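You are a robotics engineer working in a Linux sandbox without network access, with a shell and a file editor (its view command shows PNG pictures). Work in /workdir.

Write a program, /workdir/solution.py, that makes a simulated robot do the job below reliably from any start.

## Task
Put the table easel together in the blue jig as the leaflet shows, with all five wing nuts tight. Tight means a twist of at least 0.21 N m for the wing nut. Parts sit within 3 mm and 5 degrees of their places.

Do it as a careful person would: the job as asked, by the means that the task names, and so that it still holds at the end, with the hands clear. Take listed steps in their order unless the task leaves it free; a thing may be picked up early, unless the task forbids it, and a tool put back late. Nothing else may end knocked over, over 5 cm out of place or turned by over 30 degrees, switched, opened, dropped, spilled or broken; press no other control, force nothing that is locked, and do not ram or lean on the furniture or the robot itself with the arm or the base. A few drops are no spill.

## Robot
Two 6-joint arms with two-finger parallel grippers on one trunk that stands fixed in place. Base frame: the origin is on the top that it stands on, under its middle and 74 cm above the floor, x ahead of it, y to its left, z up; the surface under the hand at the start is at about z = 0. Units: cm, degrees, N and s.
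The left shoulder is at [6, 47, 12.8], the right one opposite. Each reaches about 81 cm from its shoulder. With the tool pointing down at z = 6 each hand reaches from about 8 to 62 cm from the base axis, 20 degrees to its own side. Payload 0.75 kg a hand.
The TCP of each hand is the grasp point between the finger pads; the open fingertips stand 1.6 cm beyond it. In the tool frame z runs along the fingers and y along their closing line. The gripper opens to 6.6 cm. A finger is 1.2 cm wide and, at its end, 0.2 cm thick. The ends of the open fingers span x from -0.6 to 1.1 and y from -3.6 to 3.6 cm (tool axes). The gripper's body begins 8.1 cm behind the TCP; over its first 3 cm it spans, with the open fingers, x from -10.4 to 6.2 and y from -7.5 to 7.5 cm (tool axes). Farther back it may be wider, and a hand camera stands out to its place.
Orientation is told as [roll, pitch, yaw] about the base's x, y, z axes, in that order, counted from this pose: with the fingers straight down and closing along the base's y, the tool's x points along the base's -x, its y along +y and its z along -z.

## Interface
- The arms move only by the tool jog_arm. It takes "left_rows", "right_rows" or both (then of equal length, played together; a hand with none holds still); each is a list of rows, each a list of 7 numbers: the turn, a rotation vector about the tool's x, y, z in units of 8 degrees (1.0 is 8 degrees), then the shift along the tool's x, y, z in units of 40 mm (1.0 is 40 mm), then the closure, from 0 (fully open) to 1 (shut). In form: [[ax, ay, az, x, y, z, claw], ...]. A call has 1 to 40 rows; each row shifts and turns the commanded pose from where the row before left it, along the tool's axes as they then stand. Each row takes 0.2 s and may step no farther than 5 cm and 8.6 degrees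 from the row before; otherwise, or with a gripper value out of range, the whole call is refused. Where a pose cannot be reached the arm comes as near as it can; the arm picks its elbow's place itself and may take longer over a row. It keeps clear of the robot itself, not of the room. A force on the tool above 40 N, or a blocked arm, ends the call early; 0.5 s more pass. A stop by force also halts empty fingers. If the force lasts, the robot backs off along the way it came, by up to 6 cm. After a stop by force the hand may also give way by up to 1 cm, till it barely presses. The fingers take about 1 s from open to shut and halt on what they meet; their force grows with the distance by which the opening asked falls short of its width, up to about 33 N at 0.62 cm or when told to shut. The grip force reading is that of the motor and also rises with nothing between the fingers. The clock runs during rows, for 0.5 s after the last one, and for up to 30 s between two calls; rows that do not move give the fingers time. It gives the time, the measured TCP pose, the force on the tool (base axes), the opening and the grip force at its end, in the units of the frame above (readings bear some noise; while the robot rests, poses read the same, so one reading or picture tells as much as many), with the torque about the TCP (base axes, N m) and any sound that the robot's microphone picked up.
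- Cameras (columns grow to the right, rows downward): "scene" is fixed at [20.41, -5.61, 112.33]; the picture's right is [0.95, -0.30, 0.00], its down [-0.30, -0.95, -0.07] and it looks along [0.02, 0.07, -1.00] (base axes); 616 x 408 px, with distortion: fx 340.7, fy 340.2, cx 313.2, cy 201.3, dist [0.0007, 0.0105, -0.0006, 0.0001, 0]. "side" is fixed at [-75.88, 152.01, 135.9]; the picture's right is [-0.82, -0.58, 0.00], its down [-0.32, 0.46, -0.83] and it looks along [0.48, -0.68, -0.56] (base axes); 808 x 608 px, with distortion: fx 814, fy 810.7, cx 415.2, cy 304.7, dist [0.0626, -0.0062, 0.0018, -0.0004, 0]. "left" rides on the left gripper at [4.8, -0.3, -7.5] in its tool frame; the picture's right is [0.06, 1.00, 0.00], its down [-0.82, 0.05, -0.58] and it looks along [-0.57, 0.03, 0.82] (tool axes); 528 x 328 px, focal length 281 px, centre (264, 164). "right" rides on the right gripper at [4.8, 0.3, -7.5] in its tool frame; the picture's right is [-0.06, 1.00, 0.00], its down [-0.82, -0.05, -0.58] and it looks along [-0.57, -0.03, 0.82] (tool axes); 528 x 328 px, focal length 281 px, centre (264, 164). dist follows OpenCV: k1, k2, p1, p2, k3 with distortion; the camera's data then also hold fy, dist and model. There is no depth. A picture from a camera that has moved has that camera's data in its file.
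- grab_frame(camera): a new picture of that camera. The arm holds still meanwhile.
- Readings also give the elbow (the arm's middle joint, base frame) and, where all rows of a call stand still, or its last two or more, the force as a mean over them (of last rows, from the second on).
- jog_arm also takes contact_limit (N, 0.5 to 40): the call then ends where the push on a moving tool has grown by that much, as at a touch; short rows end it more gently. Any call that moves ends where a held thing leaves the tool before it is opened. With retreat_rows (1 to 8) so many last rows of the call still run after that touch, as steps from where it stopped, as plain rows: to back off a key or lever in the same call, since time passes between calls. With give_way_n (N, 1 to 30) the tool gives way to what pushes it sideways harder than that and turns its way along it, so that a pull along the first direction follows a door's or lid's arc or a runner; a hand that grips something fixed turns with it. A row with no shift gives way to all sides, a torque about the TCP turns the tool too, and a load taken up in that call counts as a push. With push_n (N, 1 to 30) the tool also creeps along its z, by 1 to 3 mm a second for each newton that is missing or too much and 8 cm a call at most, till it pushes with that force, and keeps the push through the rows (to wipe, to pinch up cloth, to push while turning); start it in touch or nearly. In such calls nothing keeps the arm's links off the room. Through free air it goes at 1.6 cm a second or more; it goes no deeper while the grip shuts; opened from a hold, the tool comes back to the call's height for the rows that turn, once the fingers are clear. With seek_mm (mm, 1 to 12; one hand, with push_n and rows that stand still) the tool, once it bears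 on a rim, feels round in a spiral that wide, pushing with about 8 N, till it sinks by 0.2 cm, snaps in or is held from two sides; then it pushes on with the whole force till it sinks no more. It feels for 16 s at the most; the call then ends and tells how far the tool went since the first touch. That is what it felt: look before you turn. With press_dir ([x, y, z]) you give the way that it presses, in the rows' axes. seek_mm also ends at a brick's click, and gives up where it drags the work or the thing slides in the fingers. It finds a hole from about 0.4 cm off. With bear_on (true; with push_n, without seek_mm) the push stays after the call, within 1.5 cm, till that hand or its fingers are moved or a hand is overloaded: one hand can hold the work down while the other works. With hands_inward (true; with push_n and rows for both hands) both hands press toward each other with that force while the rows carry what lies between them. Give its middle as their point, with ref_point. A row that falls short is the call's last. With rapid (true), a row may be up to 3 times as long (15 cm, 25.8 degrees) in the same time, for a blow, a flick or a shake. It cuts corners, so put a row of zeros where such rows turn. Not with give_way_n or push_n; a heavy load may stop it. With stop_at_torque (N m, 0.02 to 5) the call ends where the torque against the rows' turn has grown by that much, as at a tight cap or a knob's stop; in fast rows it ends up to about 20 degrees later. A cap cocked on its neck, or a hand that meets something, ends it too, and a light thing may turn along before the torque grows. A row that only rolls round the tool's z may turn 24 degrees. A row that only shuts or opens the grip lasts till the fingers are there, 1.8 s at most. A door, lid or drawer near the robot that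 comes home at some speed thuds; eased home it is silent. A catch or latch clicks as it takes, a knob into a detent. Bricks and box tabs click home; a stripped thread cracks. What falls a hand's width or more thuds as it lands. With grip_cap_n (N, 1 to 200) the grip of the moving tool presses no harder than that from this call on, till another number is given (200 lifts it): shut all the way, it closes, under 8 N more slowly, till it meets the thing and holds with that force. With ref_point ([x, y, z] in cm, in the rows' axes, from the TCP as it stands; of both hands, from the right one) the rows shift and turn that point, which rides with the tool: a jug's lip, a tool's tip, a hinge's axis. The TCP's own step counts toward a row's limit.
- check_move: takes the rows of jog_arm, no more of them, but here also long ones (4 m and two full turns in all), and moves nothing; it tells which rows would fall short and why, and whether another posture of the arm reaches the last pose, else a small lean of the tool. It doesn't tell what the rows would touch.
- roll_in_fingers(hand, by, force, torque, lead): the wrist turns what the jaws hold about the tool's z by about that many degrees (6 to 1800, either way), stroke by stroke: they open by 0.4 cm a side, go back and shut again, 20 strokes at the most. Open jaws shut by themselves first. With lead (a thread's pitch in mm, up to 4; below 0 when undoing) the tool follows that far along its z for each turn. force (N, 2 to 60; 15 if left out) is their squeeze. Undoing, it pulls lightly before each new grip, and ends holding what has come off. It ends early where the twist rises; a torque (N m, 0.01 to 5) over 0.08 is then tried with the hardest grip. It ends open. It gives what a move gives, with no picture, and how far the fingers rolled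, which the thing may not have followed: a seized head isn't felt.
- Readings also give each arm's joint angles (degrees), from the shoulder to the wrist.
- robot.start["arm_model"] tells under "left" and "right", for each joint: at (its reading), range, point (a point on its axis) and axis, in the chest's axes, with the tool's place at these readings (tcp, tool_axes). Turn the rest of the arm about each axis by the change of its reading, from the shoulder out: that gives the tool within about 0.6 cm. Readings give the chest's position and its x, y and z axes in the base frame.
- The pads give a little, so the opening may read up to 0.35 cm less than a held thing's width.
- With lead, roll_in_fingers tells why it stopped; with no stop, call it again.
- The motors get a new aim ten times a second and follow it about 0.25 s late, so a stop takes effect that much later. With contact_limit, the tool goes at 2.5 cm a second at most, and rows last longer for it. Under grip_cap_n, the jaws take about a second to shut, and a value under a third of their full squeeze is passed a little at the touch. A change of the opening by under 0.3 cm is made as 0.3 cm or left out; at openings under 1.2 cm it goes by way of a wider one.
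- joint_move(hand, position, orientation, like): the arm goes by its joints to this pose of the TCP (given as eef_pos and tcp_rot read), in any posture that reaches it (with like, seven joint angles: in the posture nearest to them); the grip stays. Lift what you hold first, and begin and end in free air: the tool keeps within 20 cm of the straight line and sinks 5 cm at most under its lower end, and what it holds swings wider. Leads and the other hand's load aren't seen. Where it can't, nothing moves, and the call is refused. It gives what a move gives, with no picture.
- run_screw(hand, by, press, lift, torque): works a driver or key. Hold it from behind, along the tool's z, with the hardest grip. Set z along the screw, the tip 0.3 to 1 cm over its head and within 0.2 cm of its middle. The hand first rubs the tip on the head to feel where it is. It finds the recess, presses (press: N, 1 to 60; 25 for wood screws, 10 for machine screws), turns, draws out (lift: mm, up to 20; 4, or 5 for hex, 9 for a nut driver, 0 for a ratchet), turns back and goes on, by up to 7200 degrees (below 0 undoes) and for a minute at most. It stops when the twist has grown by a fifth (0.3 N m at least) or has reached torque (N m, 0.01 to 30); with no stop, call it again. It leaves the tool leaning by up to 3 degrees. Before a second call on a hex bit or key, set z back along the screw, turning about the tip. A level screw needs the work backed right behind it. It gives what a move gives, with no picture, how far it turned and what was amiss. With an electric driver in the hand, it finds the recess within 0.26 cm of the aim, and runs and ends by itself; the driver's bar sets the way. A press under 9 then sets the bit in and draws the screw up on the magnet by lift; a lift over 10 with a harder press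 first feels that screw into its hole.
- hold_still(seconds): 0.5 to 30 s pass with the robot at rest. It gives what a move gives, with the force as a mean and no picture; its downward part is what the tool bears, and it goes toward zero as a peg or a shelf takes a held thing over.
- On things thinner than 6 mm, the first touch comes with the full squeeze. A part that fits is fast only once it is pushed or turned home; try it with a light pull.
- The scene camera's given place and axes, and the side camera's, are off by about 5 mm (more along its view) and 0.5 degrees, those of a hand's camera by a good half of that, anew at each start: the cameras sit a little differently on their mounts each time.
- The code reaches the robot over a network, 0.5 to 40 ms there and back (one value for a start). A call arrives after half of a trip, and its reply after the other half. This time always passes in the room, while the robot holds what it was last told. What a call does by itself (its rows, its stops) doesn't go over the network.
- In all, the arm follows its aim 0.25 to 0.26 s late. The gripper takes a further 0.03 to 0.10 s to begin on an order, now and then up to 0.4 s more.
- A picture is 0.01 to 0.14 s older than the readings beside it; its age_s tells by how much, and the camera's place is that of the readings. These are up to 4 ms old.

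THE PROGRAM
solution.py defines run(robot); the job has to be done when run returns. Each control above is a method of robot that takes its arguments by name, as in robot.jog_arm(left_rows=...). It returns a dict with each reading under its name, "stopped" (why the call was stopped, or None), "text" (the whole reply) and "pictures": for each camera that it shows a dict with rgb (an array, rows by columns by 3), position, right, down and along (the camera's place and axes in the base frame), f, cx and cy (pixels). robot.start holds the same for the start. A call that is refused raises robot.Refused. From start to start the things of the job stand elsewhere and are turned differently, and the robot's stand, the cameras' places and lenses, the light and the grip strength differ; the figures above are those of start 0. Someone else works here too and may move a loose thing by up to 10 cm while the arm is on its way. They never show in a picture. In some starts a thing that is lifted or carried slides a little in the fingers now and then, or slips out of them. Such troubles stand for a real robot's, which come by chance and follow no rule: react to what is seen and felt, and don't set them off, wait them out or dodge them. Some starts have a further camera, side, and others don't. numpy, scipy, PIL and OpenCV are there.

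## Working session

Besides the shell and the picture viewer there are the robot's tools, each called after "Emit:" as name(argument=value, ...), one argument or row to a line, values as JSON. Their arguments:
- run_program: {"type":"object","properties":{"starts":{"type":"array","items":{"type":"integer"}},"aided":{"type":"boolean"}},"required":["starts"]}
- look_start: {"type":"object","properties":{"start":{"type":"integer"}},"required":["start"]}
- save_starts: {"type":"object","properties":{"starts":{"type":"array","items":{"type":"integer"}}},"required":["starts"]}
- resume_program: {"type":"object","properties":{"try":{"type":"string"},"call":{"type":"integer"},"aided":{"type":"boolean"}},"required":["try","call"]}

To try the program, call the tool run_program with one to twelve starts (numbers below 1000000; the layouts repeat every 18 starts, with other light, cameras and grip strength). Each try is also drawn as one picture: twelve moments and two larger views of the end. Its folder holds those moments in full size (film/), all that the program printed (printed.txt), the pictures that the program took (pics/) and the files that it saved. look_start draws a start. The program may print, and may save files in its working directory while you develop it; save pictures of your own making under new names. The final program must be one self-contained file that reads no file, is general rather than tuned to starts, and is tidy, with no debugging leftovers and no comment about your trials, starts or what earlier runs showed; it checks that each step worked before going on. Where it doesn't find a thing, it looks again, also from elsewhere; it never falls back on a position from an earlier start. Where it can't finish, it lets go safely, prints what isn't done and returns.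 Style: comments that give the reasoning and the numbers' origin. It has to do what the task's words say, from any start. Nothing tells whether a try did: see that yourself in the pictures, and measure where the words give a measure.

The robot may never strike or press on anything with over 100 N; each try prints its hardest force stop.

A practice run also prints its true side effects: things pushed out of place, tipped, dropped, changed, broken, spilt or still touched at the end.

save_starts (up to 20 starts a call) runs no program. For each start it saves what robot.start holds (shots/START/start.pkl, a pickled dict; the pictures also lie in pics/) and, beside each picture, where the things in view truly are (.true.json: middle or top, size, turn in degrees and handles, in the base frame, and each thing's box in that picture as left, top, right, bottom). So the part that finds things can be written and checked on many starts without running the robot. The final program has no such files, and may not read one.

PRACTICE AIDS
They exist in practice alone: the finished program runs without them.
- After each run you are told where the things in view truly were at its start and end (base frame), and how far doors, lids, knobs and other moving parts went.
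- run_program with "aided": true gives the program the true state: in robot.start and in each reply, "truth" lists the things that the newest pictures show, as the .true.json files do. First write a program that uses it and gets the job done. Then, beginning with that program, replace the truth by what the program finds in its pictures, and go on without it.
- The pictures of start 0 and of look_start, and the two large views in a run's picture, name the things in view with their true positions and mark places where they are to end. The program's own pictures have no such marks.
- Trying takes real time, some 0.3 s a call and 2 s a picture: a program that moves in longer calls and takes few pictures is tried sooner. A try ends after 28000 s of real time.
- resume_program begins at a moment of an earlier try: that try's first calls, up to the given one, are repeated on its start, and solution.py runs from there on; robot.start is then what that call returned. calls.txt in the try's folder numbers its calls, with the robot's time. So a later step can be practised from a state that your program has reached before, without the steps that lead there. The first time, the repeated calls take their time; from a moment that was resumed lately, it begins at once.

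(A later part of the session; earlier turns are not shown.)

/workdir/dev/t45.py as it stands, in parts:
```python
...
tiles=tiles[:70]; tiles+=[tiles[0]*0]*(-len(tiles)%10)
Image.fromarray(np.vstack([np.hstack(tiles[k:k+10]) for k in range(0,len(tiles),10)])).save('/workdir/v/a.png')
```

Emit:
run_program(
  starts=[271,272,273,274,275,276,277,278,279,280,281,282],
)

```text
start 271: the program ran to its end; ended at 2243 s after 1597 calls; force stops 0; side effects: none; picture: runs/038_start271/film.png
truly, at the start (base frame, cm): picture ledge middle [29.9, -24.0, 3.8], turned 20.0 degrees; head rail middle [33.0, -31.3, 3.0], turned 0.0 degrees; easel leg middle [25.1, 37.2, 1.7], turned -68.0 degrees; easel leg middle [29.9, 31.2, 1.7], turned -83.0 degrees; easel mast middle [30.7, 25.7, 1.7], turned -83.0 degrees; hinged prop middle [41.2, 21.4, 1.5], turned -83.0 degrees; thick washer middle [42.0, -40.1, 2.1], turned -90.0 degrees; wing nut middle [16.4, -35.5, 0.5], turned 141.0 degrees; wing nut middle [46.2, -32.6, 1.6], turned -51.0 degrees; wing nut middle [25.7, -43.0, 1.6], turned -43.0 degrees; wing nut middle [45.0, -46.4, 0.9], turned 94.0 degrees; wing nut middle [44.2, -25.7, 1.6], turned -22.0 degrees; rail board middle [33.0, -34.1, 1.0], turned -90.0 degrees; blue team shirt middle [60.4, 37.1, 3.1], its own corners (two of the hem, then the upper outer ends) [[63.6, 38.2, 0.9], [61.0, 38.9, 0.1], [54.6, 45.7, 0.1], [63.1, 27.1, 0.2]], the middle of its top edge [56.0, 35.4, 0.2], 21% lying open; leg board middle [30.3, 28.4, 0.6], turned -83.0 degrees; prop leg middle [29.2, 19.8, 1.6], turned to 0.0 degrees (shut 0.0, open 30.0)
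truly, at the end (base frame, cm): picture ledge middle [21.8, -1.2, 4.3], turned 89.0 degrees; head rail middle [39.8, -1.4, 5.7], turned 89.0 degrees; easel leg middle [29.2, 6.6, 5.5], turned -101.0 degrees; easel leg middle [29.1, -9.2, 5.5], turned -80.0 degrees; easel mast middle [33.7, -1.3, 5.5], turned -90.0 degrees; hinged prop middle [38.8, -1.5, 6.5], turned -91.0 degrees; thick washer middle [39.8, -1.4, 6.5], turned -81.0 degrees; wing nut middle [39.8, -1.4, 7.6], turned 31.0 degrees; wing nut middle [39.7, -7.4, 7.0], turned -48.0 degrees; wing nut middle [21.9, 8.0, 7.0], turned 30.0 degrees; wing nut middle [39.9, 4.6, 7.0], turned 139.0 degrees; wing nut middle [21.7, -10.4, 7.0], turned -45.0 degrees; rail board middle [33.3, -34.0, 1.0], turned -90.0 degrees; leg board middle [30.3, 28.4, 0.6], turned -83.0 degrees; blue team shirt middle [60.4, 37.1, 3.1], its own corners (two of the hem, then the upper outer ends) [[63.6, 38.2, 0.9], [61.0, 38.9, 0.1], [54.6, 45.7, 0.1], [63.1, 27.1, 0.2]], the middle of its top edge [56.0, 35.4, 0.2], 21% lying open; prop leg middle [26.6, -1.2, 6.6], turned to 0.0 degrees (shut 0.0, open 30.0)
truly, parts that move: prop leg turns from 0 (shut) to 30 (open) degrees: 0 at the start, 0 to 0.1 on the way, 0 at the end
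The easel is together, with all five nuts tight.

start 272: the program ran to its end; ended at 1949 s after 1334 calls; force stops 0; side effects: none; picture: runs/038_start272/film.png
truly, at the start (base frame, cm): picture ledge middle [38.0, -31.1, 3.8], turned 0.0 degrees; head rail middle [37.6, -49.5, 3.0], turned 2.0 degrees; easel leg middle [32.1, 37.2, 1.7], turned -98.0 degrees; easel leg middle [35.5, 28.3, 1.7], turned -98.0 degrees; easel mast middle [34.9, 22.7, 1.7], turned -98.0 degrees; hinged prop middle [43.9, 15.9, 1.5], turned -98.0 degrees; thick washer middle [47.0, -45.1, 2.1], turned -90.0 degrees; wing nut middle [20.2, -34.1, 0.5], turned -169.0 degrees; wing nut middle [50.4, -52.1, 0.9], turned -148.0 degrees; wing nut middle [48.1, -41.4, 1.6], turned -179.0 degrees; wing nut middle [29.0, -43.0, 1.6], turned -114.0 degrees; wing nut middle [48.7, -24.3, 0.5], turned 32.0 degrees; rail board middle [38.0, -39.1, 1.0], turned -90.0 degrees; leg board middle [35.2, 25.5, 0.6], turned -98.0 degrees; blue team shirt middle [65.4, 32.0, 3.1], its own corners (two of the hem, then the upper outer ends) [[68.6, 33.2, 0.9], [66.0, 33.8, 0.1], [59.6, 40.7, 0.1], [68.1, 22.1, 0.2]], the middle of its top edge [61.0, 30.4, 0.2], 21% lying open; prop leg middle [31.9, 17.4, 1.6], turned to 0.0 degrees (shut 0.0, open 30.0)
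truly, at the end (base frame, cm): picture ledge middle [27.0, -6.1, 4.3], turned 91.0 degrees; head rail middle [45.0, -5.9, 5.7], turned 90.0 degrees; easel leg middle [34.2, 1.8, 5.5], turned -100.0 degrees; easel leg middle [34.5, -14.0, 5.5], turned -79.0 degrees; easel mast middle [38.9, -6.0, 5.5], turned -89.0 degrees; hinged prop middle [44.0, -6.0, 6.5], turned -89.0 degrees; thick washer middle [45.0, -5.9, 6.5], turned 105.0 degrees; wing nut middle [45.0, -11.9, 7.0], turned 141.0 degrees; wing nut middle [45.0, 0.1, 7.0], turned -168.0 degrees; wing nut middle [26.9, 3.1, 7.0], turned -36.0 degrees; wing nut middle [45.0, -5.9, 7.6], turned 161.0 degrees; wing nut middle [27.1, -15.3, 7.0], turned 141.0 degrees; rail board middle [37.6, -39.1, 1.0], turned -91.0 degrees; leg board middle [35.2, 25.5, 0.6], turned -98.0 degrees; prop leg middle [31.8, -6.1, 6.6], turned to 0.0 degrees (shut 0.0, open 30.0); easel jig middle [36.0, -6.1, 2.4], turned -89.0 degrees
truly, parts that move: prop leg turns from 0 (shut) to 30 (open) degrees: 0 at the start, 0 to 0 on the way, 0 at the end
Trouble with the washer: the fingers did not close on the washer.
The easel is together, with all five nuts tight.

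start 273: the program ran to its end; ended at 2035 s after 1433 calls; force stops 0; side effects: none; picture: runs/038_start273/film.png
truly, at the start (base frame, cm): picture ledge middle [38.7, -29.8, 3.8], turned -1.0 degrees; head rail middle [38.5, -35.0, 3.0], turned -1.0 degrees; easel leg middle [37.2, 34.3, 1.7], turned -98.0 degrees; easel leg middle [36.4, 28.7, 1.7], turned -98.0 degrees; easel mast middle [35.8, 23.2, 1.7], turned -98.0 degrees; hinged prop middle [44.8, 16.3, 1.5], turned -98.0 degrees; thick washer middle [47.3, -44.0, 2.1], turned -91.0 degrees; wing nut middle [21.6, -32.7, 0.5], turned 76.0 degrees; wing nut middle [51.4, -47.8, 1.6], turned -36.0 degrees; wing nut middle [32.2, -46.1, 1.6], turned -74.0 degrees; wing nut middle [38.9, -44.5, 1.6], turned -19.0 degrees; wing nut middle [51.4, -34.6, 1.6], turned -20.0 degrees; easel jig middle [35.5, -6.6, 2.4], turned -90.0 degrees; prop leg middle [32.8, 17.9, 1.6], turned to 0.0 degrees (shut 0.0, open 30.0); rail board middle [38.5, -37.8, 1.0], turned -91.0 degrees; leg board middle [36.1, 25.9, 0.6], turned -98.0 degrees
truly, at the end (base frame, cm): picture ledge middle [26.7, -6.4, 4.3], turned -90.0 degrees; head rail middle [44.7, -6.4, 5.7], turned -90.0 degrees; easel leg middle [34.1, 1.5, 5.5], turned -100.0 degrees; easel leg middle [34.1, -14.3, 5.5], turned -80.0 degrees; easel mast middle [38.6, -6.5, 5.5], turned -90.0 degrees; hinged prop middle [43.6, -6.4, 6.5], turned -92.0 degrees; thick washer middle [44.7, -6.4, 6.5], turned 65.0 degrees; wing nut middle [26.7, -15.6, 7.0], turned 145.0 degrees; wing nut middle [44.7, -0.4, 7.0], turned 6.0 degrees; wing nut middle [44.7, -6.4, 7.6], turned 147.0 degrees; wing nut middle [44.7, -12.4, 7.0],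 turned -39.0 degrees; rail board middle [38.4, -37.8, 1.0], turned -92.0 degrees; leg board middle [36.1, 26.0, 0.6], turned -98.0 degrees; prop leg middle [31.5, -6.0, 6.6], turned to 0.0 degrees (shut 0.0, open 30.0); easel jig middle [35.7, -6.4, 2.4], turned -90.0 degrees; blue team shirt middle [65.4, 32.1, 3.1], its own corners (two of the hem, then the upper outer ends) [[68.6, 33.2, 0.9], [66.0, 33.9, 0.1], [59.6, 40.7, 0.1], [68.1, 22.1, 0.2]], the middle of its top edge [61.0, 30.4, 0.2], 21% lying open
truly, parts that move: prop leg turns from 0 (shut) to 30 (open) degrees: 0 at the start, 0 to 0 on the way, 0 at the end
Trouble with the head rail: the head rail is no longer where it was.
The easel is together, with all five nuts tight.

start 274: the program ran to its end; ended at 2072 s after 1446 calls; force stops 0; side effects: none; picture: runs/038_start274/film.png
truly, at the start (base frame, cm): picture ledge middle [35.3, -20.1, 2.7], turned 1.0 degrees; head rail middle [51.9, -28.6, 3.0], turned -16.0 degrees; easel leg middle [34.5, 36.8, 1.7], turned 91.0 degrees; easel leg middle [35.9, 31.0, 1.7], turned -83.0 degrees; easel mast middle [36.7, 25.4, 1.7], turned -83.0 degrees; hinged prop middle [42.6, 21.7, 1.5], turned 98.0 degrees; thick washer middle [47.0, -40.1, 2.1], turned -90.0 degrees; wing nut middle [23.2, -27.1, 0.9], turned 55.0 degrees; wing nut middle [37.4, -37.5, 1.6], turned 10.0 degrees; wing nut middle [38.1, -44.1, 1.6], turned 52.0 degrees; wing nut middle [43.3, -45.3, 1.4], turned 67.0 degrees; wing nut middle [46.8, -44.2, 1.6], turned 106.0 degrees; leg board middle [36.3, 28.2, 0.6], turned -83.0 degrees; blue team shirt middle [65.4, 37.0, 3.1], its own corners (two of the hem, then the upper outer ends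) [[68.6, 38.2, 0.9], [66.0, 38.8, 0.1], [59.6, 45.7, 0.1], [68.1, 27.1, 0.2]], the middle of its top edge [61.0, 35.4, 0.2], 21% lying open; prop leg middle [54.6, 23.5, 1.6], turned to 0.0 degrees (shut 0.0, open 30.0); rail board middle [38.0, -34.1, 1.0], turned -90.0 degrees
truly, at the end (base frame, cm): picture ledge middle [27.5, -0.8, 4.3], turned 92.0 degrees; head rail middle [45.4, -0.1, 5.7], turned 92.0 degrees; easel leg middle [34.4, 7.4, 5.5], turned -98.0 degrees; easel leg middle [35.2, -8.4, 5.5], turned -78.0 degrees; easel mast middle [39.3, -0.4, 5.5], turned -88.0 degrees; hinged prop middle [44.4, -0.2, 6.5], turned -88.0 degrees; thick washer middle [45.4, -0.1, 6.5], turned -111.0 degrees; wing nut middle [27.8, -10.0, 7.0], turned -49.0 degrees; wing nut middle [45.7, -6.1, 7.0], turned -75.0 degrees; wing nut middle [45.4, -0.1, 7.6], turned 12.0 degrees; wing nut middle [45.2, 5.9, 7.0], turned 58.0 degrees; wing nut middle [27.1, 8.4, 7.0], turned 32.0 degrees; rail board middle [37.9, -34.1, 1.0], turned -90.0 degrees; leg board middle [36.3, 28.2, 0.6], turned -83.0 degrees; prop leg middle [32.3, -0.6, 6.6], turned to 0.0 degrees (shut 0.0, open 30.0); blue team shirt middle [65.4, 37.0, 3.1], its own corners (two of the hem, then the upper outer ends) [[68.6, 38.2, 0.9], [66.0, 38.8, 0.1], [59.6, 45.7, 0.1], [68.1, 27.1, 0.2]], the middle of its top edge [61.0, 35.4, 0.2], 21% lying open
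truly, parts that move: prop leg turns from 0 (shut) to 30 (open) degrees: 0 at the start, 0 to 0 on the way, 0 at the end
Trouble with the middle nut: the fork has slipped off the nut.
The easel is together, with all five nuts tight.

start 275: the program ran to its end; ended at 2202 s after 1575 calls; force stops 0; side effects: none; picture: runs/038_start275/film.png
truly, at the start (base frame, cm): picture ledge middle [32.6, -26.2, 3.8], turned -4.0 degrees; head rail middle [42.1, -32.7, 3.0], turned -175.0 degrees; easel leg middle [29.4, 40.2, 1.7], turned -97.0 degrees; easel leg middle [28.8, 34.6, 1.7], turned -97.0 degrees; easel mast middle [32.8, 28.2, 1.7], turned -101.0 degrees; hinged prop middle [37.4, 22.3, 1.5], turned -97.0 degrees; thick washer middle [40.6, -40.8, 2.1], turned -94.0 degrees; wing nut middle [13.4, -36.3, 0.5], turned -159.0 degrees; wing nut middle [35.5, -42.9, 1.6], turned 62.0 degrees; wing nut middle [25.7, -39.1, 1.6], turned -174.0 degrees; wing nut middle [44.8, -43.9, 1.6], turned -50.0 degrees; wing nut middle [24.0, -43.9, 1.6], turned -118.0 degrees; leg board middle [28.5, 31.8, 0.6], turned -97.0 degrees; blue team shirt middle [60.4, 37.1, 3.1], its own corners (two of the hem, then the upper outer ends) [[63.6, 38.2, 0.9], [61.0, 38.9, 0.1], [54.6, 45.7, 0.1], [63.1, 27.1, 0.2]], the middle of its top edge [56.0, 35.4, 0.2], 21% lying open; rail board middle [32.1, -34.2, 1.0], turned -94.0 degrees; prop leg middle [25.3, 23.7, 1.6], turned to 0.0 degrees (shut 0.0, open 30.0)
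truly, at the end (base frame, cm): picture ledge middle [21.8, -1.4, 4.3], turned -91.0 degrees; head rail middle [39.8, -1.6, 5.7], turned -91.0 degrees; easel leg middle [29.1, -9.3, 5.5], turned -81.0 degrees; easel leg middle [29.1, 6.4, 5.5], turned -101.0 degrees; easel mast middle [33.6, -1.6, 5.5], turned -91.0 degrees; hinged prop middle [38.7, -1.7, 6.5], turned -91.0 degrees; thick washer middle [39.7, -1.7, 6.5], turned -69.0 degrees; wing nut middle [39.7, -7.6, 7.0], turned -20.0 degrees; wing nut middle [39.8, -1.6, 7.6], turned 16.0 degrees; wing nut middle [21.7, -10.6, 7.0], turned -38.0 degrees; wing nut middle [39.9, 4.4, 7.0], turned 139.0 degrees; wing nut middle [21.9, 7.8, 7.0], turned 0.0 degrees; rail board middle [31.9, -34.0, 1.0], turned -95.0 degrees; leg board middle [28.5, 31.8, 0.6], turned -97.0 degrees; blue team shirt middle [60.4, 37.1, 3.1], its own corners (two of the hem, then the upper outer ends) [[63.6, 38.2, 0.9], [61.0, 38.9, 0.1], [54.6, 45.7, 0.1], [63.1, 27.1, 0.2]], the middle of its top edge [56.0, 35.4, 0.2], 21% lying open; prop leg middle [26.5, -1.5, 6.6], turned to 0.0 degrees (shut 0.0, open 30.0)
truly, parts that move: prop leg turns from 0 (shut) to 30 (open) degrees: 0 at the start, 0 to 0 on the way, 0 at the end
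Trouble with the right leg: the left arm was stopped in row 6 (left hand): the held thing left the tool; the commanded pose is now the measured one.
Trouble with the right leg: the leg is no longer where it was.
The easel is together, with all five nuts tight.

start 276: the program ran to its end; ended at 2052 s after 1442 calls; force stops 0; side effects: none; picture: runs/038_start276/film.png
truly, at the start (base frame, cm): picture ledge middle [34.0, -20.2, 2.7], turned -3.0 degrees; head rail middle [24.1, -28.1, 3.0], turned 174.0 degrees; easel leg middle [33.3, 39.4, 1.7], turned -92.0 degrees; easel leg middle [33.0, 33.8, 1.7], turned -92.0 degrees; easel mast middle [32.9, 28.2, 1.7], turned -92.0 degrees; hinged prop middle [36.8, 20.0, 1.7], turned -84.0 degrees; thick washer middle [43.0, -40.2, 2.1], turned -89.0 degrees; wing nut middle [20.5, -37.0, 1.6], turned -55.0 degrees; wing nut middle [37.9, -37.2, 1.6], turned -159.0 degrees; wing nut middle [33.6, -43.5, 1.6], turned -55.0 degrees; wing nut middle [47.3, -31.8, 1.6], turned 45.0 degrees; wing nut middle [39.2, -42.0, 1.6], turned -47.0 degrees; easel jig middle [30.5, -1.6, 2.4], turned -90.0 degrees; prop leg middle [24.7, 18.8, 1.3], turned to 0.0 degrees (shut 0.0, open 30.0); rail board middle [33.9, -34.3, 1.0], turned -89.0 degrees; easel leaflet middle [61.3, -6.5, 13.3], turned -89.0 degrees
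truly, at the end (base frame, cm): picture ledge middle [21.8, -1.1, 4.3], turned -90.0 degrees; head rail middle [39.8, -1.0, 5.7], turned 90.0 degrees; easel leg middle [29.1, 6.9, 5.5], turned -100.0 degrees; easel leg middle [29.2, -8.9, 5.5], turned -80.0 degrees; easel mast middle [33.7, -1.0, 5.5], turned -90.0 degrees; hinged prop middle [38.8, -1.0, 6.5], turned -92.0 degrees; thick washer middle [39.8, -1.0, 6.5], turned -83.0 degrees; wing nut middle [39.8, -1.0, 7.6], turned 30.0 degrees; wing nut middle [39.8, -7.0, 7.0], turned -79.0 degrees; wing nut middle [39.8, 5.0, 7.0], turned 134.0 degrees; wing nut middle [21.9, -10.3, 7.0], turned -43.0 degrees; wing nut middle [21.8, 8.1, 7.0], turned 31.0 degrees; leg board middle [33.0, 31.0, 0.6], turned -92.0 degrees; rail board middle [33.8, -34.3, 1.0], turned -89.0 degrees; blue team shirt middle [60.4, 37.0, 3.1], its own corners (two of the hem, then the upper outer ends) [[63.6, 38.2, 0.9], [61.0, 38.8, 0.1], [54.6, 45.7, 0.1], [63.1, 27.1, 0.2]], the middle of its top edge [56.0, 35.4, 0.2], 21% lying open; prop leg middle [26.6, -0.5, 6.6], turned to 0.0 degrees (shut 0.0, open 30.0)
truly, parts that move: prop leg turns from 0 (shut) to 30 (open) degrees: 0 at the start, 0 to 0.6 on the way, 0 at the end
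The easel is together, with all five nuts tight.

start 277: the program ran to its end; ended at 2190 s after 1552 calls; force stops 0; side effects: none; picture: runs/038_start277/film.png
truly, at the start (base frame, cm): picture ledge middle [38.6, -21.8, 1.5], turned -180.0 degrees; head rail middle [32.4, -35.4, 3.0], turned -175.0 degrees; easel leg middle [35.7, 36.2, 1.7], turned -88.0 degrees; easel leg middle [35.9, 30.6, 1.7], turned -88.0 degrees; easel mast middle [36.2, 25.0, 1.7], turned -88.0 degrees; hinged prop middle [47.4, 21.3, 1.5], turned -70.0 degrees; thick washer middle [48.1, -45.0, 2.1], turned -92.0 degrees; wing nut middle [20.2, -32.5, 0.5], turned -93.0 degrees; wing nut middle [29.0, -44.1, 1.6], turned -154.0 degrees; wing nut middle [30.3, -48.9, 1.6], turned 157.0 degrees; wing nut middle [43.7, -47.9, 1.6], turned 165.0 degrees; wing nut middle [39.1, -47.1, 1.6], turned 117.0 degrees; rail board middle [39.3, -38.7, 1.0], turned -92.0 degrees; leg board middle [36.1, 27.8, 0.6], turned -88.0 degrees; easel jig middle [35.5, -6.6, 2.4], turned -90.0 degrees; blue team shirt middle [65.4, 32.1, 3.1], its own corners (two of the hem, then the upper outer ends) [[68.6, 33.2, 0.9], [66.0, 33.9, 0.1], [59.6, 40.7, 0.1], [68.1, 22.1, 0.2]], the middle of its top edge [61.0, 30.4, 0.2], 21% lying open
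truly, at the end (base frame, cm): picture ledge middle [26.9, -6.0, 4.3], turned 90.0 degrees; head rail middle [44.9, -6.0, 5.7], turned -90.0 degrees; easel leg middle [34.3, 1.9, 5.5], turned -101.0 degrees; easel leg middle [34.3, -13.9, 5.5], turned -80.0 degrees; easel mast middle [38.7, -6.0, 5.5], turned -90.0 degrees; hinged prop middle [43.8, -6.0, 6.5], turned -91.0 degrees; thick washer middle [44.9, -6.1, 6.5], turned 106.0 degrees; wing nut middle [26.9, -15.2, 7.0], turned 144.0 degrees; wing nut middle [44.9, -12.0, 7.0], turned -47.0 degrees; wing nut middle [44.9, 0.0, 7.0], turned 3.0 degrees; wing nut middle [26.9, 3.2, 7.0], turned -32.0 degrees; wing nut middle [44.9, -6.0, 7.6], turned 156.0 degrees; rail board middle [39.3, -38.7, 1.0], turned -92.0 degrees; leg board middle [36.1, 27.8, 0.6], turned -88.0 degrees; prop leg middle [31.7, -5.8, 6.6], turned to 0.0 degrees (shut 0.0, open 30.0); easel jig middle [35.9, -6.0, 2.4], turned -90.0 degrees
truly, parts that move: prop leg turns from 0 (shut) to 30 (open) degrees: 0 at the start, 0 to 0 on the way, 0 at the end
Trouble with the ledge: the right arm was stopped in row 6 (right hand): the held thing left the tool; the commanded pose is now the measured one.
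Trouble with the mast: the left arm was stopped in row 5 (left hand): the held thing left the tool; the commanded pose is now the measured one.
Trouble with the mast: the left arm was stopped in row 7 (left hand): the held thing left the tool; the commanded pose is now the measured one.
Trouble with the prop: the prop is not in its seat.
The easel is together, with all five nuts tight.

start 278: the program ran to its end; ended at 1478 s after 1387 calls; force stops 0; side effects: none; picture: runs/038_start278/film.png
truly, at the start (base frame, cm): picture ledge middle [32.5, -25.8, 3.8], turned 5.0 degrees; head rail middle [32.9, -31.0, 3.0], turned 5.0 degrees; easel leg middle [31.9, 39.9, 1.7], turned -89.0 degrees; easel leg middle [32.1, 34.3, 1.7], turned -89.0 degrees; easel mast middle [32.3, 28.7, 1.7], turned -89.0 degrees; hinged prop middle [42.3, 23.3, 1.5], turned -89.0 degrees; thick washer middle [42.6, -39.0, 2.1], turned -85.0 degrees; wing nut middle [18.5, -34.9, 0.9], turned 50.0 degrees; wing nut middle [24.5, -45.3, 1.6], turned 23.0 degrees; wing nut middle [40.7, -42.7, 1.6], turned -158.0 degrees; wing nut middle [46.5, -37.6, 1.6], turned -110.0 degrees; wing nut middle [28.1, -35.7, 1.6], turned -34.0 degrees; easel jig middle [30.5, -1.6, 2.4], turned -90.0 degrees; easel leaflet middle [60.9, -1.1, 13.3], turned -91.0 degrees; prop leg middle [30.2, 23.1, 1.6], turned to 0.0 degrees (shut 0.0, open 30.0); rail board middle [33.2, -33.8, 1.0], turned -85.0 degrees
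truly, at the end (base frame, cm): picture ledge middle [21.5, -1.6, 4.3], turned -90.0 degrees; head rail middle [48.0, -4.3, 1.9], turned 85.0 degrees; easel leg middle [28.9, 6.2, 5.5], turned -101.0 degrees; easel leg middle [28.8, -9.4, 5.5], turned -80.0 degrees; easel mast middle [33.4, -1.4, 4.9], turned -90.0 degrees; hinged prop middle [42.3, 23.3, 1.5], turned -89.0 degrees; thick washer middle [42.6, -39.0, 2.1], turned -85.0 degrees; wing nut middle [18.5, -34.9, 0.9], turned 50.0 degrees; wing nut middle [24.5, -45.3, 1.6], turned 23.0 degrees; wing nut middle [40.7, -42.7, 1.6], turned -158.0 degrees; wing nut middle [46.5, -37.6, 1.6], turned -110.0 degrees; wing nut middle [28.1, -35.7, 1.6], turned -34.0 degrees; rail board middle [33.2, -33.8, 1.0], turned -85.0 degrees; leg board middle [32.2, 31.5, 0.6], turned -89.0 degrees; prop leg middle [30.2, 23.1, 1.6], turned to 0.0 degrees (shut 0.0, open 30.0); blue team shirt middle [60.4, 37.0, 3.1], its own corners (two of the hem, then the upper outer ends) [[63.6, 38.2, 0.9], [61.0, 38.8, 0.1], [54.6, 45.7, 0.1], [63.1, 27.1, 0.2]], the middle of its top edge [56.0, 35.4, 0.2], 21% lying open
truly, parts that move: prop leg turns from 0 (shut) to 30 (open) degrees: 0 at the start, 0 to 0 on the way, 0 at the end
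Trouble with the ledge: the right arm was stopped in row 6 (right hand): the held thing left the tool; the commanded pose is now the measured one.
Trouble with the mast: the mast is not in its seat.
Trouble with the mast: the mast is not in its seat.
Trouble with the mast: the mast is not in its seat.
Trouble with the mast: the mast does not go into its seat.
Trouble with the mast: the mast is not in its seat.
Trouble with the mast: the mast is not in its seat.
Trouble with the mast: the mast is not in its seat.
Not done: the mast, the prop, the washer, the ledge's right nut, the head rail's right nut, the middle nut, the ledge's left nut, the head rail's left nut.

start 279: the program ran to its end; ended at 2000 s after 1444 calls; force stops 0; side effects: none; picture: runs/038_start279/film.png
truly, at the start (base frame, cm): picture ledge middle [20.0, -27.7, 3.8], turned 157.0 degrees; head rail middle [28.0, -36.3, 3.0], turned 0.0 degrees; easel leg middle [26.1, 36.7, 1.7], turned -92.0 degrees; easel leg middle [25.9, 31.1, 1.7], turned -92.0 degrees; easel mast middle [25.7, 25.5, 1.7], turned -92.0 degrees; hinged prop middle [38.6, 19.2, 1.5], turned 98.0 degrees; thick washer middle [37.0, -45.1, 2.1], turned -90.0 degrees; wing nut middle [16.2, -35.8, 1.6], turned 94.0 degrees; wing nut middle [33.5, -41.7, 1.6], turned 63.0 degrees; wing nut middle [31.7, -48.0, 1.6], turned -110.0 degrees; wing nut middle [24.0, -42.2, 1.6], turned -119.0 degrees; wing nut middle [39.0, -40.7, 1.6], turned 126.0 degrees; rail board middle [28.0, -39.1, 1.0], turned -90.0 degrees; blue team shirt middle [55.4, 32.1, 3.1], its own corners (two of the hem, then the upper outer ends) [[58.6, 33.2, 0.9], [56.0, 33.9, 0.1], [49.6, 40.7, 0.1], [58.1, 22.1, 0.1]],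 the middle of its top edge [51.0, 30.4, 0.2], 21% lying open; leg board middle [25.8, 28.3, 0.6], turned -92.0 degrees; prop leg middle [50.6, 20.8, 1.4], turned to -0.0 degrees (shut 0.0, open 30.0)
truly, at the end (base frame, cm): picture ledge middle [16.8, -5.7, 4.3], turned 90.0 degrees; head rail middle [34.8, -5.8, 5.7], turned 90.0 degrees; easel leg middle [24.2, 2.1, 5.5], turned -100.0 degrees; easel leg middle [24.1, -13.6, 5.5], turned -80.0 degrees; easel mast middle [28.7, -5.7, 5.5], turned -90.0 degrees; hinged prop middle [33.8, -5.8, 6.5], turned -91.0 degrees; thick washer middle [34.8, -5.8, 6.5], turned -95.0 degrees; wing nut middle [16.8, -14.9, 7.0], turned -29.0 degrees; wing nut middle [34.8, -5.8, 7.6], turned -42.0 degrees; wing nut middle [34.8, 0.2, 7.0], turned 173.0 degrees; wing nut middle [34.8, -11.8, 7.0], turned -41.0 degrees; wing nut middle [16.9, 3.5, 7.0], turned -44.0 degrees; rail board middle [27.9, -39.0, 1.0], turned -90.0 degrees; leg board middle [25.8, 28.3, 0.6], turned -92.0 degrees; blue team shirt middle [55.4, 32.1, 3.0], its own corners (two of the hem, then the upper outer ends) [[58.6, 33.2, 0.9], [56.0, 33.9, 0.1], [49.6, 40.7, 0.1], [58.3, 22.3, 0.1]], the middle of its top edge [51.0, 30.4, 0.2], 21% lying open; prop leg middle [21.6, -5.7, 6.6], turned to 0.0 degrees (shut 0.0, open 30.0)
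truly, parts that move: prop leg turns from 0 (shut) to 30 (open) degrees: -0 at the start, -0 to 0.3 on the way, 0 at the end
The easel is together, with all five nuts tight.

start 280: the program ran to its end; ended at 1840 s after 1287 calls; force stops 0; side effects: none; picture: runs/038_start280/film.png
truly, at the start (base frame, cm): picture ledge middle [31.4, -25.9, 2.7], turned -3.0 degrees; head rail middle [28.0, -36.3, 3.0], turned 0.0 degrees; easel leg middle [24.7, 33.9, 1.7], turned -98.0 degrees; easel leg middle [24.0, 28.4, 1.7], turned -98.0 degrees; easel mast middle [27.0, 20.6, 1.7], turned -95.0 degrees; hinged prop middle [32.4, 15.9, 1.5], turned -98.0 degrees; thick washer middle [37.0, -45.1, 2.1], turned -90.0 degrees; wing nut middle [12.8, -34.5, 0.9], turned 74.0 degrees; wing nut middle [24.4, -48.7, 1.6], turned 167.0 degrees; wing nut middle [39.7, -39.7, 1.6], turned -151.0 degrees; wing nut middle [33.2, -41.7, 1.6], turned 166.0 degrees; wing nut middle [19.3, -31.8, 1.6], turned -107.0 degrees; blue team shirt middle [55.4, 32.0, 3.1], its own corners (two of the hem, then the upper outer ends) [[58.6, 33.2, 0.9], [56.0, 33.8, 0.1], [49.6, 40.7, 0.1], [58.1, 22.1, 0.2]], the middle of its top edge [51.0, 30.4, 0.2], 21% lying open; leg board middle [23.7, 25.6, 0.6], turned -98.0 degrees; rail board middle [28.0, -39.1, 1.0], turned -90.0 degrees; prop leg middle [20.3, 17.6, 1.6], turned to 0.0 degrees (shut 0.0, open 30.0)
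truly, at the end (base frame, cm): picture ledge middle [16.6, -6.6, 4.3], turned -90.0 degrees; head rail middle [34.6, -6.6, 5.7], turned 90.0 degrees; easel leg middle [24.0, 1.3, 5.5], turned -100.0 degrees; easel leg middle [24.0, -14.4, 5.5], turned -80.0 degrees; easel mast middle [28.5, -6.6, 5.5], turned -90.0 degrees; hinged prop middle [33.6, -6.6, 6.5], turned -90.0 degrees; thick washer middle [34.6, -6.6, 6.5], turned -86.0 degrees; wing nut middle [34.6, -12.6, 7.0], turned -33.0 degrees; wing nut middle [34.6, -0.6, 7.0], turned -68.0 degrees; wing nut middle [16.6, 2.6, 7.0], turned 135.0 degrees; wing nut middle [34.6, -6.6, 7.6], turned -35.0 degrees; wing nut middle [16.6, -15.8, 7.0], turned -38.0 degrees; rail board middle [28.0, -39.0, 1.0], turned -90.0 degrees; leg board middle [23.7, 25.6, 0.6], turned -98.0 degrees; blue team shirt middle [55.4, 32.0, 3.1], its own corners (two of the hem, then the upper outer ends) [[58.6, 33.2, 0.9], [56.0, 33.8, 0.1], [49.6, 40.7, 0.1], [58.1, 22.1, 0.2]], the middle of its top edge [51.0, 30.4, 0.2], 21% lying open; prop leg middle [21.4, -6.6, 6.6], turned to 0.0 degrees (shut 0.0, open 30.0)
truly, parts that move: prop leg turns from 0 (shut) to 30 (open) degrees: 0 at the start, 0 to 0 on the way, 0 at the end
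The easel is together, with all five nuts tight.

start 281: the program ran to its end; ended at 1923 s after 1373 calls; force stops 0; side effects: none; picture: runs/038_start281/film.png
truly, at the start (base frame, cm): picture ledge middle [33.1, -23.4, 3.8], turned 1.0 degrees; head rail middle [36.3, -27.0, 3.0], turned 1.0 degrees; easel leg middle [31.9, 37.0, 1.7], turned -90.0 degrees; easel leg middle [31.9, 31.4, 1.7], turned -90.0 degrees; easel mast middle [32.1, 25.8, 1.7], turned -90.0 degrees; hinged prop middle [42.0, 20.2, 1.5], turned -90.0 degrees; thick washer middle [42.3, -37.2, 2.1], turned -89.0 degrees; wing nut middle [17.5, -35.7, 0.9], turned 86.0 degrees; wing nut middle [26.5, -37.6, 1.6], turned 159.0 degrees; wing nut middle [33.2, -37.1, 1.6], turned 129.0 degrees; wing nut middle [36.3, -41.9, 1.6], turned 68.0 degrees; wing nut middle [40.2, -31.5, 1.6], turned 85.0 degrees; rail board middle [33.2, -31.4, 1.0], turned -89.0 degrees; leg board middle [32.0, 28.6, 0.6], turned -90.0 degrees; blue team shirt middle [60.4, 37.0, 3.1], its own corners (two of the hem, then the upper outer ends) [[63.6, 38.2, 0.9], [61.0, 38.8, 0.1], [54.6, 45.7, 0.1], [63.1, 27.1, 0.2]], the middle of its top edge [56.0, 35.4, 0.2], 21% lying open; prop leg middle [29.8, 20.2, 1.6], turned to 0.0 degrees (shut 0.0, open 30.0)
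truly, at the end (base frame, cm): picture ledge middle [21.7, -1.4, 4.3], turned 89.0 degrees; head rail middle [39.6, -1.5, 5.7], turned 89.0 degrees; easel leg middle [29.1, 6.4, 5.5], turned -100.0 degrees; easel leg middle [28.9, -9.3, 5.5], turned -81.0 degrees; easel mast middle [33.5, -1.5, 5.5], turned -91.0 degrees; hinged prop middle [38.7, -1.6, 6.5], turned -90.0 degrees; thick washer middle [39.7, -1.6, 6.5], turned -89.0 degrees; wing nut middle [21.7, 7.8, 7.0], turned 149.0 degrees; wing nut middle [39.6, -1.5, 7.6], turned 19.0 degrees; wing nut middle [39.6, -7.5, 7.0], turned -34.0 degrees; wing nut middle [39.7, 4.5, 7.0], turned -30.0 degrees; wing nut middle [21.6, -10.6, 7.0], turned -41.0 degrees; rail board middle [33.2, -31.3, 1.0], turned -89.0 degrees; leg board middle [32.0, 28.6, 0.6], turned -90.0 degrees; blue team shirt middle [60.4, 37.0, 3.1], its own corners (two of the hem, then the upper outer ends) [[63.6, 38.2, 0.9], [61.0, 38.8, 0.1], [54.6, 45.7, 0.1], [63.1, 27.1, 0.2]], the middle of its top edge [56.0, 35.4, 0.2], 21% lying open; prop leg middle [26.5, -1.6, 6.6], turned to 0.0 degrees (shut 0.0, open 30.0)
truly, parts that move: prop leg turns from 0 (shut) to 30 (open) degrees: 0 at the start, 0 to 0.1 on the way, 0 at the end
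The easel is together, with all five nuts tight.

start 282: the program ran to its end; ended at 2193 s after 1569 calls; force stops 0; side effects: none; picture: runs/038_start282/film.png
truly, at the start (base frame, cm): picture ledge middle [35.3, -25.2, 3.8], turned 19.0 degrees; head rail middle [32.7, -32.2, 3.0], turned 8.0 degrees; easel leg middle [32.0, 41.0, 1.7], turned -96.0 degrees; easel leg middle [31.4, 35.5, 1.7], turned -96.0 degrees; easel mast middle [30.9, 29.9, 1.7], turned -96.0 degrees; hinged prop middle [40.2, 23.3, 1.5], turned -96.0 degrees; thick washer middle [42.8, -39.7, 2.1], turned -82.0 degrees; wing nut middle [13.7, -33.5, 0.5], turned 89.0 degrees; wing nut middle [29.4, -37.1, 1.6], turned 144.0 degrees; wing nut middle [34.7, -36.7, 1.6], turned -39.0 degrees; wing nut middle [39.7, -35.6, 1.6], turned -27.0 degrees; wing nut middle [45.2, -35.7, 1.6], turned -146.0 degrees; easel jig middle [30.5, -1.6, 2.4], turned -90.0 degrees; prop leg middle [28.1, 24.6, 1.6], turned to 0.0 degrees (shut 0.0, open 30.0); rail board middle [33.1, -35.0, 1.0], turned -82.0 degrees; easel leaflet middle [60.9, -3.4, 13.3], turned -91.0 degrees
truly, at the end (base frame, cm): picture ledge middle [21.5, -1.2, 4.3], turned 89.0 degrees; head rail middle [39.5, -1.5, 5.7], turned 89.0 degrees; easel leg middle [28.9, 6.5, 5.5], turned -101.0 degrees; easel leg middle [28.7, -9.2, 5.5], turned -81.0 degrees; easel mast middle [33.3, -1.4, 5.5], turned -91.0 degrees; hinged prop middle [38.4, -1.4, 6.5], turned -91.0 degrees; thick washer middle [39.5, -1.5, 6.5], turned -74.0 degrees; wing nut middle [21.7, 8.0, 7.0], turned 177.0 degrees; wing nut middle [39.5, -1.5, 7.6], turned 22.0 degrees; wing nut middle [39.4, -7.5, 7.0], turned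 -44.0 degrees; wing nut middle [21.3, -10.4, 7.0], turned -39.0 degrees; wing nut middle [39.6, 4.5, 7.0], turned 142.0 degrees; leg board middle [31.2, 32.7, 0.6], turned -96.0 degrees; rail board middle [33.1, -34.9, 1.0], turned -82.0 degrees; blue team shirt middle [60.4, 37.0, 3.1], its own corners (two of the hem, then the upper outer ends) [[63.6, 38.2, 0.9], [61.0, 38.8, 0.1], [54.6, 45.7, 0.1], [63.1, 27.1, 0.2]], the middle of its top edge [56.0, 35.4, 0.2], 21% lying open; prop leg middle [26.3, -1.1, 6.6], turned to 0.0 degrees (shut 0.0, open 30.0)
truly, parts that move: prop leg turns from 0 (shut) to 30 (open) degrees: 0 at the start, 0 to 0.1 on the way, 0 at the end
Trouble with the head rail: the right arm was stopped in row 6 (right hand): the held thing left the tool; the commanded pose is now the measured one.
Trouble with the prop: the left arm was stopped in row 8 (left hand): the held thing left the tool; the commanded pose is now the measured one.
The easel is together, with all five nuts tight.
```

View /workdir/runs/038_start278/film.png

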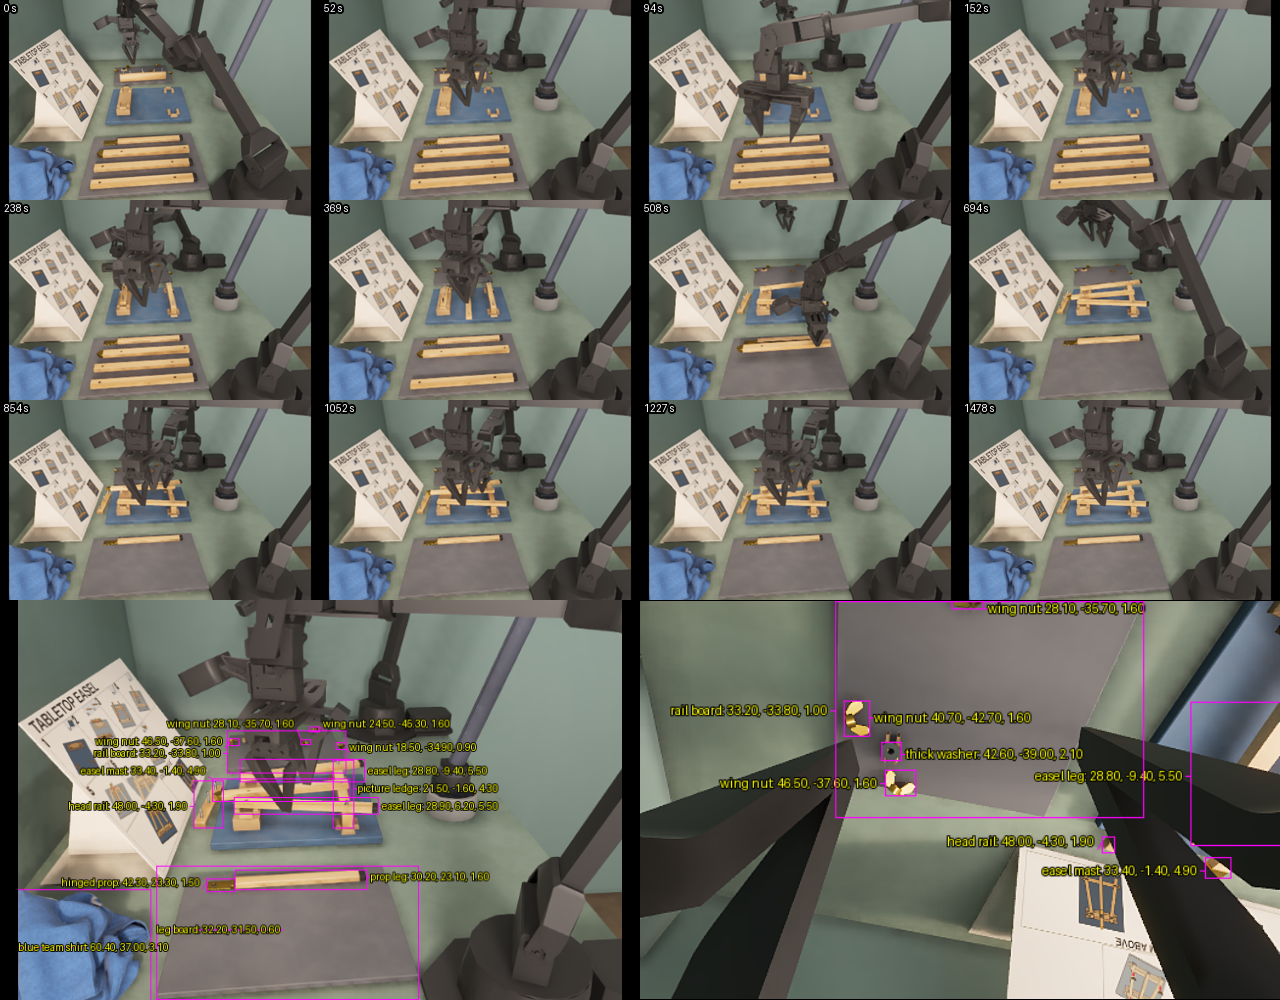

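```bash
cd /workdir; ls runs/038_start278 runs/038_start278/film; ls runs/038_start278/pics | wc -l; ls runs/038_start278/pics | head -5; head -5 runs/038_start278/calls.txt | cut -c1-250; grep -c . runs/038_start278/calls.txt
```

```text
runs/038_start278:
calls.txt
film
film.png
pics
printed.txt
solution.py

runs/038_start278/film:
00_0s.png
01_52s.png
02_94s.png
03_152s.png
04_238s.png
05_369s.png
06_508s.png
07_694s.png
08_854s.png
09_1052s.png
10_1227s.png
11_1478s.png
324
000_left.json
000_left.png
000_right.json
000_right.png
000_scene.json
1 3.2 s jog_arm
2 3.9 s jog_arm
3 6.8 s jog_arm
4 6.9 s grab_frame
5 10.2 s jog_arm
1387
```

```bash
cd /workdir/runs/038_start278; ls pics | grep png | tr '\n' ' ' | cut -c1-2500; echo; grep grab calls.txt | awk '{printf "%s:%s ", NR, $2}' | cut -c1-2000; cat pics/060_*.json | head -c 600
```

```text
000_left.png 000_right.png 000_scene.png 000_side.png 005_right.png 007_right.png 010_right.png 012_right.png 015_right.png 017_right.png 020_right.png 022_right.png 024_right.png 027_right.png 029_right.png 032_right.png 034_right.png 037_right.png 042_left.png 045_left.png 047_left.png 050_left.png 052_left.png 055_left.png 057_left.png 060_left.png 062_left.png 064_left.png 067_left.png 069_left.png 072_left.png 074_left.png 077_left.png 079_left.png 082_left.png 084_left.png 088_right.png 1002_right.png 1004_right.png 1005_right.png 1037_right.png 1039_right.png 1040_right.png 1073_right.png 1074_right.png 1107_right.png 1109_right.png 1110_right.png 1141_right.png 1142_right.png 115_right.png 118_right.png 1197_right.png 1199_right.png 1201_right.png 1203_right.png 1205_right.png 1207_right.png 120_right.png 122_right.png 1233_right.png 1244_right.png 125_right.png 1265_right.png 1267_right.png 1276_right.png 127_right.png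 1302_right.png 1306_right.png 1308_right.png 1312_right.png 1314_right.png 1316_right.png 1318_right.png 1338_right.png 1341_right.png 1372_right.png 1376_right.png 1378_right.png 1382_right.png 1384_right.png 1386_right.png 1388_right.png 1409_right.png 1412_right.png 1442_right.png 1446_right.png 1448_right.png 149_right.png 159_right.png 180_right.png 182_right.png 185_right.png 206_right.png 208_right.png 236_right.png 248_right.png 272_right.png 274_right.png 277_left.png 316_right.png 336_right.png 347_right.png 372_right.png 377_right.png 379_right.png 382_left.png 405_left.png 417_left.png 437_left.png 442_left.png 444_left.png 446_left.png 468_left.png 479_left.png 503_left.png 505_left.png 506_left.png 534_left.png 540_left.png 573_left.png 575_left.png 576_left.png 607_left.png 609_left.png 615_left.png 649_left.png 653_left.png 655_left.png 659_left.png 661_left.png 664_left.png 667_right.png 687_right.png 691_right.png 720_right.png 721_right.png 752_right.png 763_right.png 790_right.png 795_right.png 824_right.png 826_right.png 827_right.png 860_right.png 864_right.png 866_right.png 870_right.png 872_right.png 874_right.png 877_right.png 897_right.png 900_right.png 933_right.png 937_right.png 939_right.png 943_right.png 945_right.png 947_right.png 949_right.png 970_right.png 971_right.png 

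1:6.9 2:10.2 3:13.4 4:16.0 5:20.1 6:23.7 7:28.0 8:29.9 9:32.1 10:34.0 11:38.1 12:40.6 13:44.3 14:46.8 15:54.8 16:57.9 17:61.1 18:63.3 19:67.1 20:70.7 21:75.4 22:77.6 23:79.5 24:81.5 25:87.0 26:89.6 27:93.9 28:96.4 29:100.7 30:103.3 31:106.7 32:109.3 33:114.7 34:141.3 35:144.2 36:147.2 37:149.7 38:152.2 39:155.8 40:178.5 41:185.8 42:207.0 43:210.0 44:214.0 45:236.1 46:237.0 47:261.0 48:270.2 49:294.6 50:297.9 51:308.0 52:354.3 53:374.9 54:384.1 55:405.3 56:412.6 57:415.4 58:421.8 59:446.0 60:456.1 61:472.7 62:482.4 63:486.0 64:489.6 65:512.6 66:521.8 67:542.1 68:544.6 69:544.7 70:570.0 71:574.7 72:603.2 73:605.8 74:605.9 75:632.5 76:635.1 77:639.8 78:669.2 79:678.0 80:681.5 81:687.7 82:690.6 83:694.0 84:701.3 85:720.5 86:723.4 87:749.6 88:749.6 89:777.6 90:786.9 91:811.1 92:814.8 93:840.6 94:843.0 95:843.0 96:871.7 97:877.9 98:880.6 99:886.9 100:890.3 101:893.6 102:899.8 103:918.9 104:920.8 105:949.4 106:956.6 107:960.0 108:967.9 109:970.9 110:973.8 111:979.1 112:998.2 113:998.2 114:1025.8 115:1028.4 116:1028.5 117:1056.2 118:1058.7 119:1058.8 120:1089.7 121:1089.7 122:1118.2 123:1120.8 124:1120.9 125:1150.0 126:1150.0 127:1207.5 128:1210.8 129:1214.2 130:1218.0 131:1220.5 132:1226.2 133:1250.0 134:1259.3 135:1277.6 136:1280.2 137:1287.7 138:1309.8 139:1316.2 140:1319.0 141:1325.3 142:1328.7 143:1332.0 144:1338.0 145:1357.0 146:1359.0 147:1385.6 148:1392.9 149:1396.3 150:1404.2 151:1407.2 152:1410.2 153:1414.7 154:1434.0 155:1435.9 156:1462.6 157:1469.7 158:1472.6 
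{"position": [25.46, 31.31, 40.08], "right": [0.9973, 0.0696, 0.0257], "down": [0.0541, -0.9187, 0.3913], "along": [0.0508, -0.3889, -0.9199], "f": 281.4, "cx": 264.0, "cy": 164.0, "age_s": 0.044}
```

```bash
cd /workdir; cat > dev/pv.py <<'E'
"""pv.py cols scale run n n n ... : raw pictures of a run"""
import sys,glob,cv2,numpy as np
cols,s,run=int(sys.argv[1]),float(sys.argv[2]),sys.argv[3]; ims=[]
for n in sys.argv[4:]:
    f=glob.glob(f'/workdir/runs/{run.replace("_","_start")}/pics/{int(n):03d}_*.png')[0]
    im=cv2.resize(cv2.imread(f),None,fx=s,fy=s,interpolation=cv2.INTER_CUBIC); cv2.putText(im,f.split('/')[-1][:-4],(3,12),0,.45,(0,255,255)); ims.append(im)
h,w=ims[0].shape[:2]; M=np.zeros((-(-len(ims)//cols)*h,cols*w,3),np.uint8)
for k,i in enumerate(ims): M[k//cols*h:k//cols*h+h,k%cols*w:k%cols*w+w]=i
cv2.imwrite('/workdir/v/a.png',M)
E
python dev/pv.py 3 1 038_278 274 277 316 336 347 372 377 379 405 417 442 444
```

```text
(no output)
```

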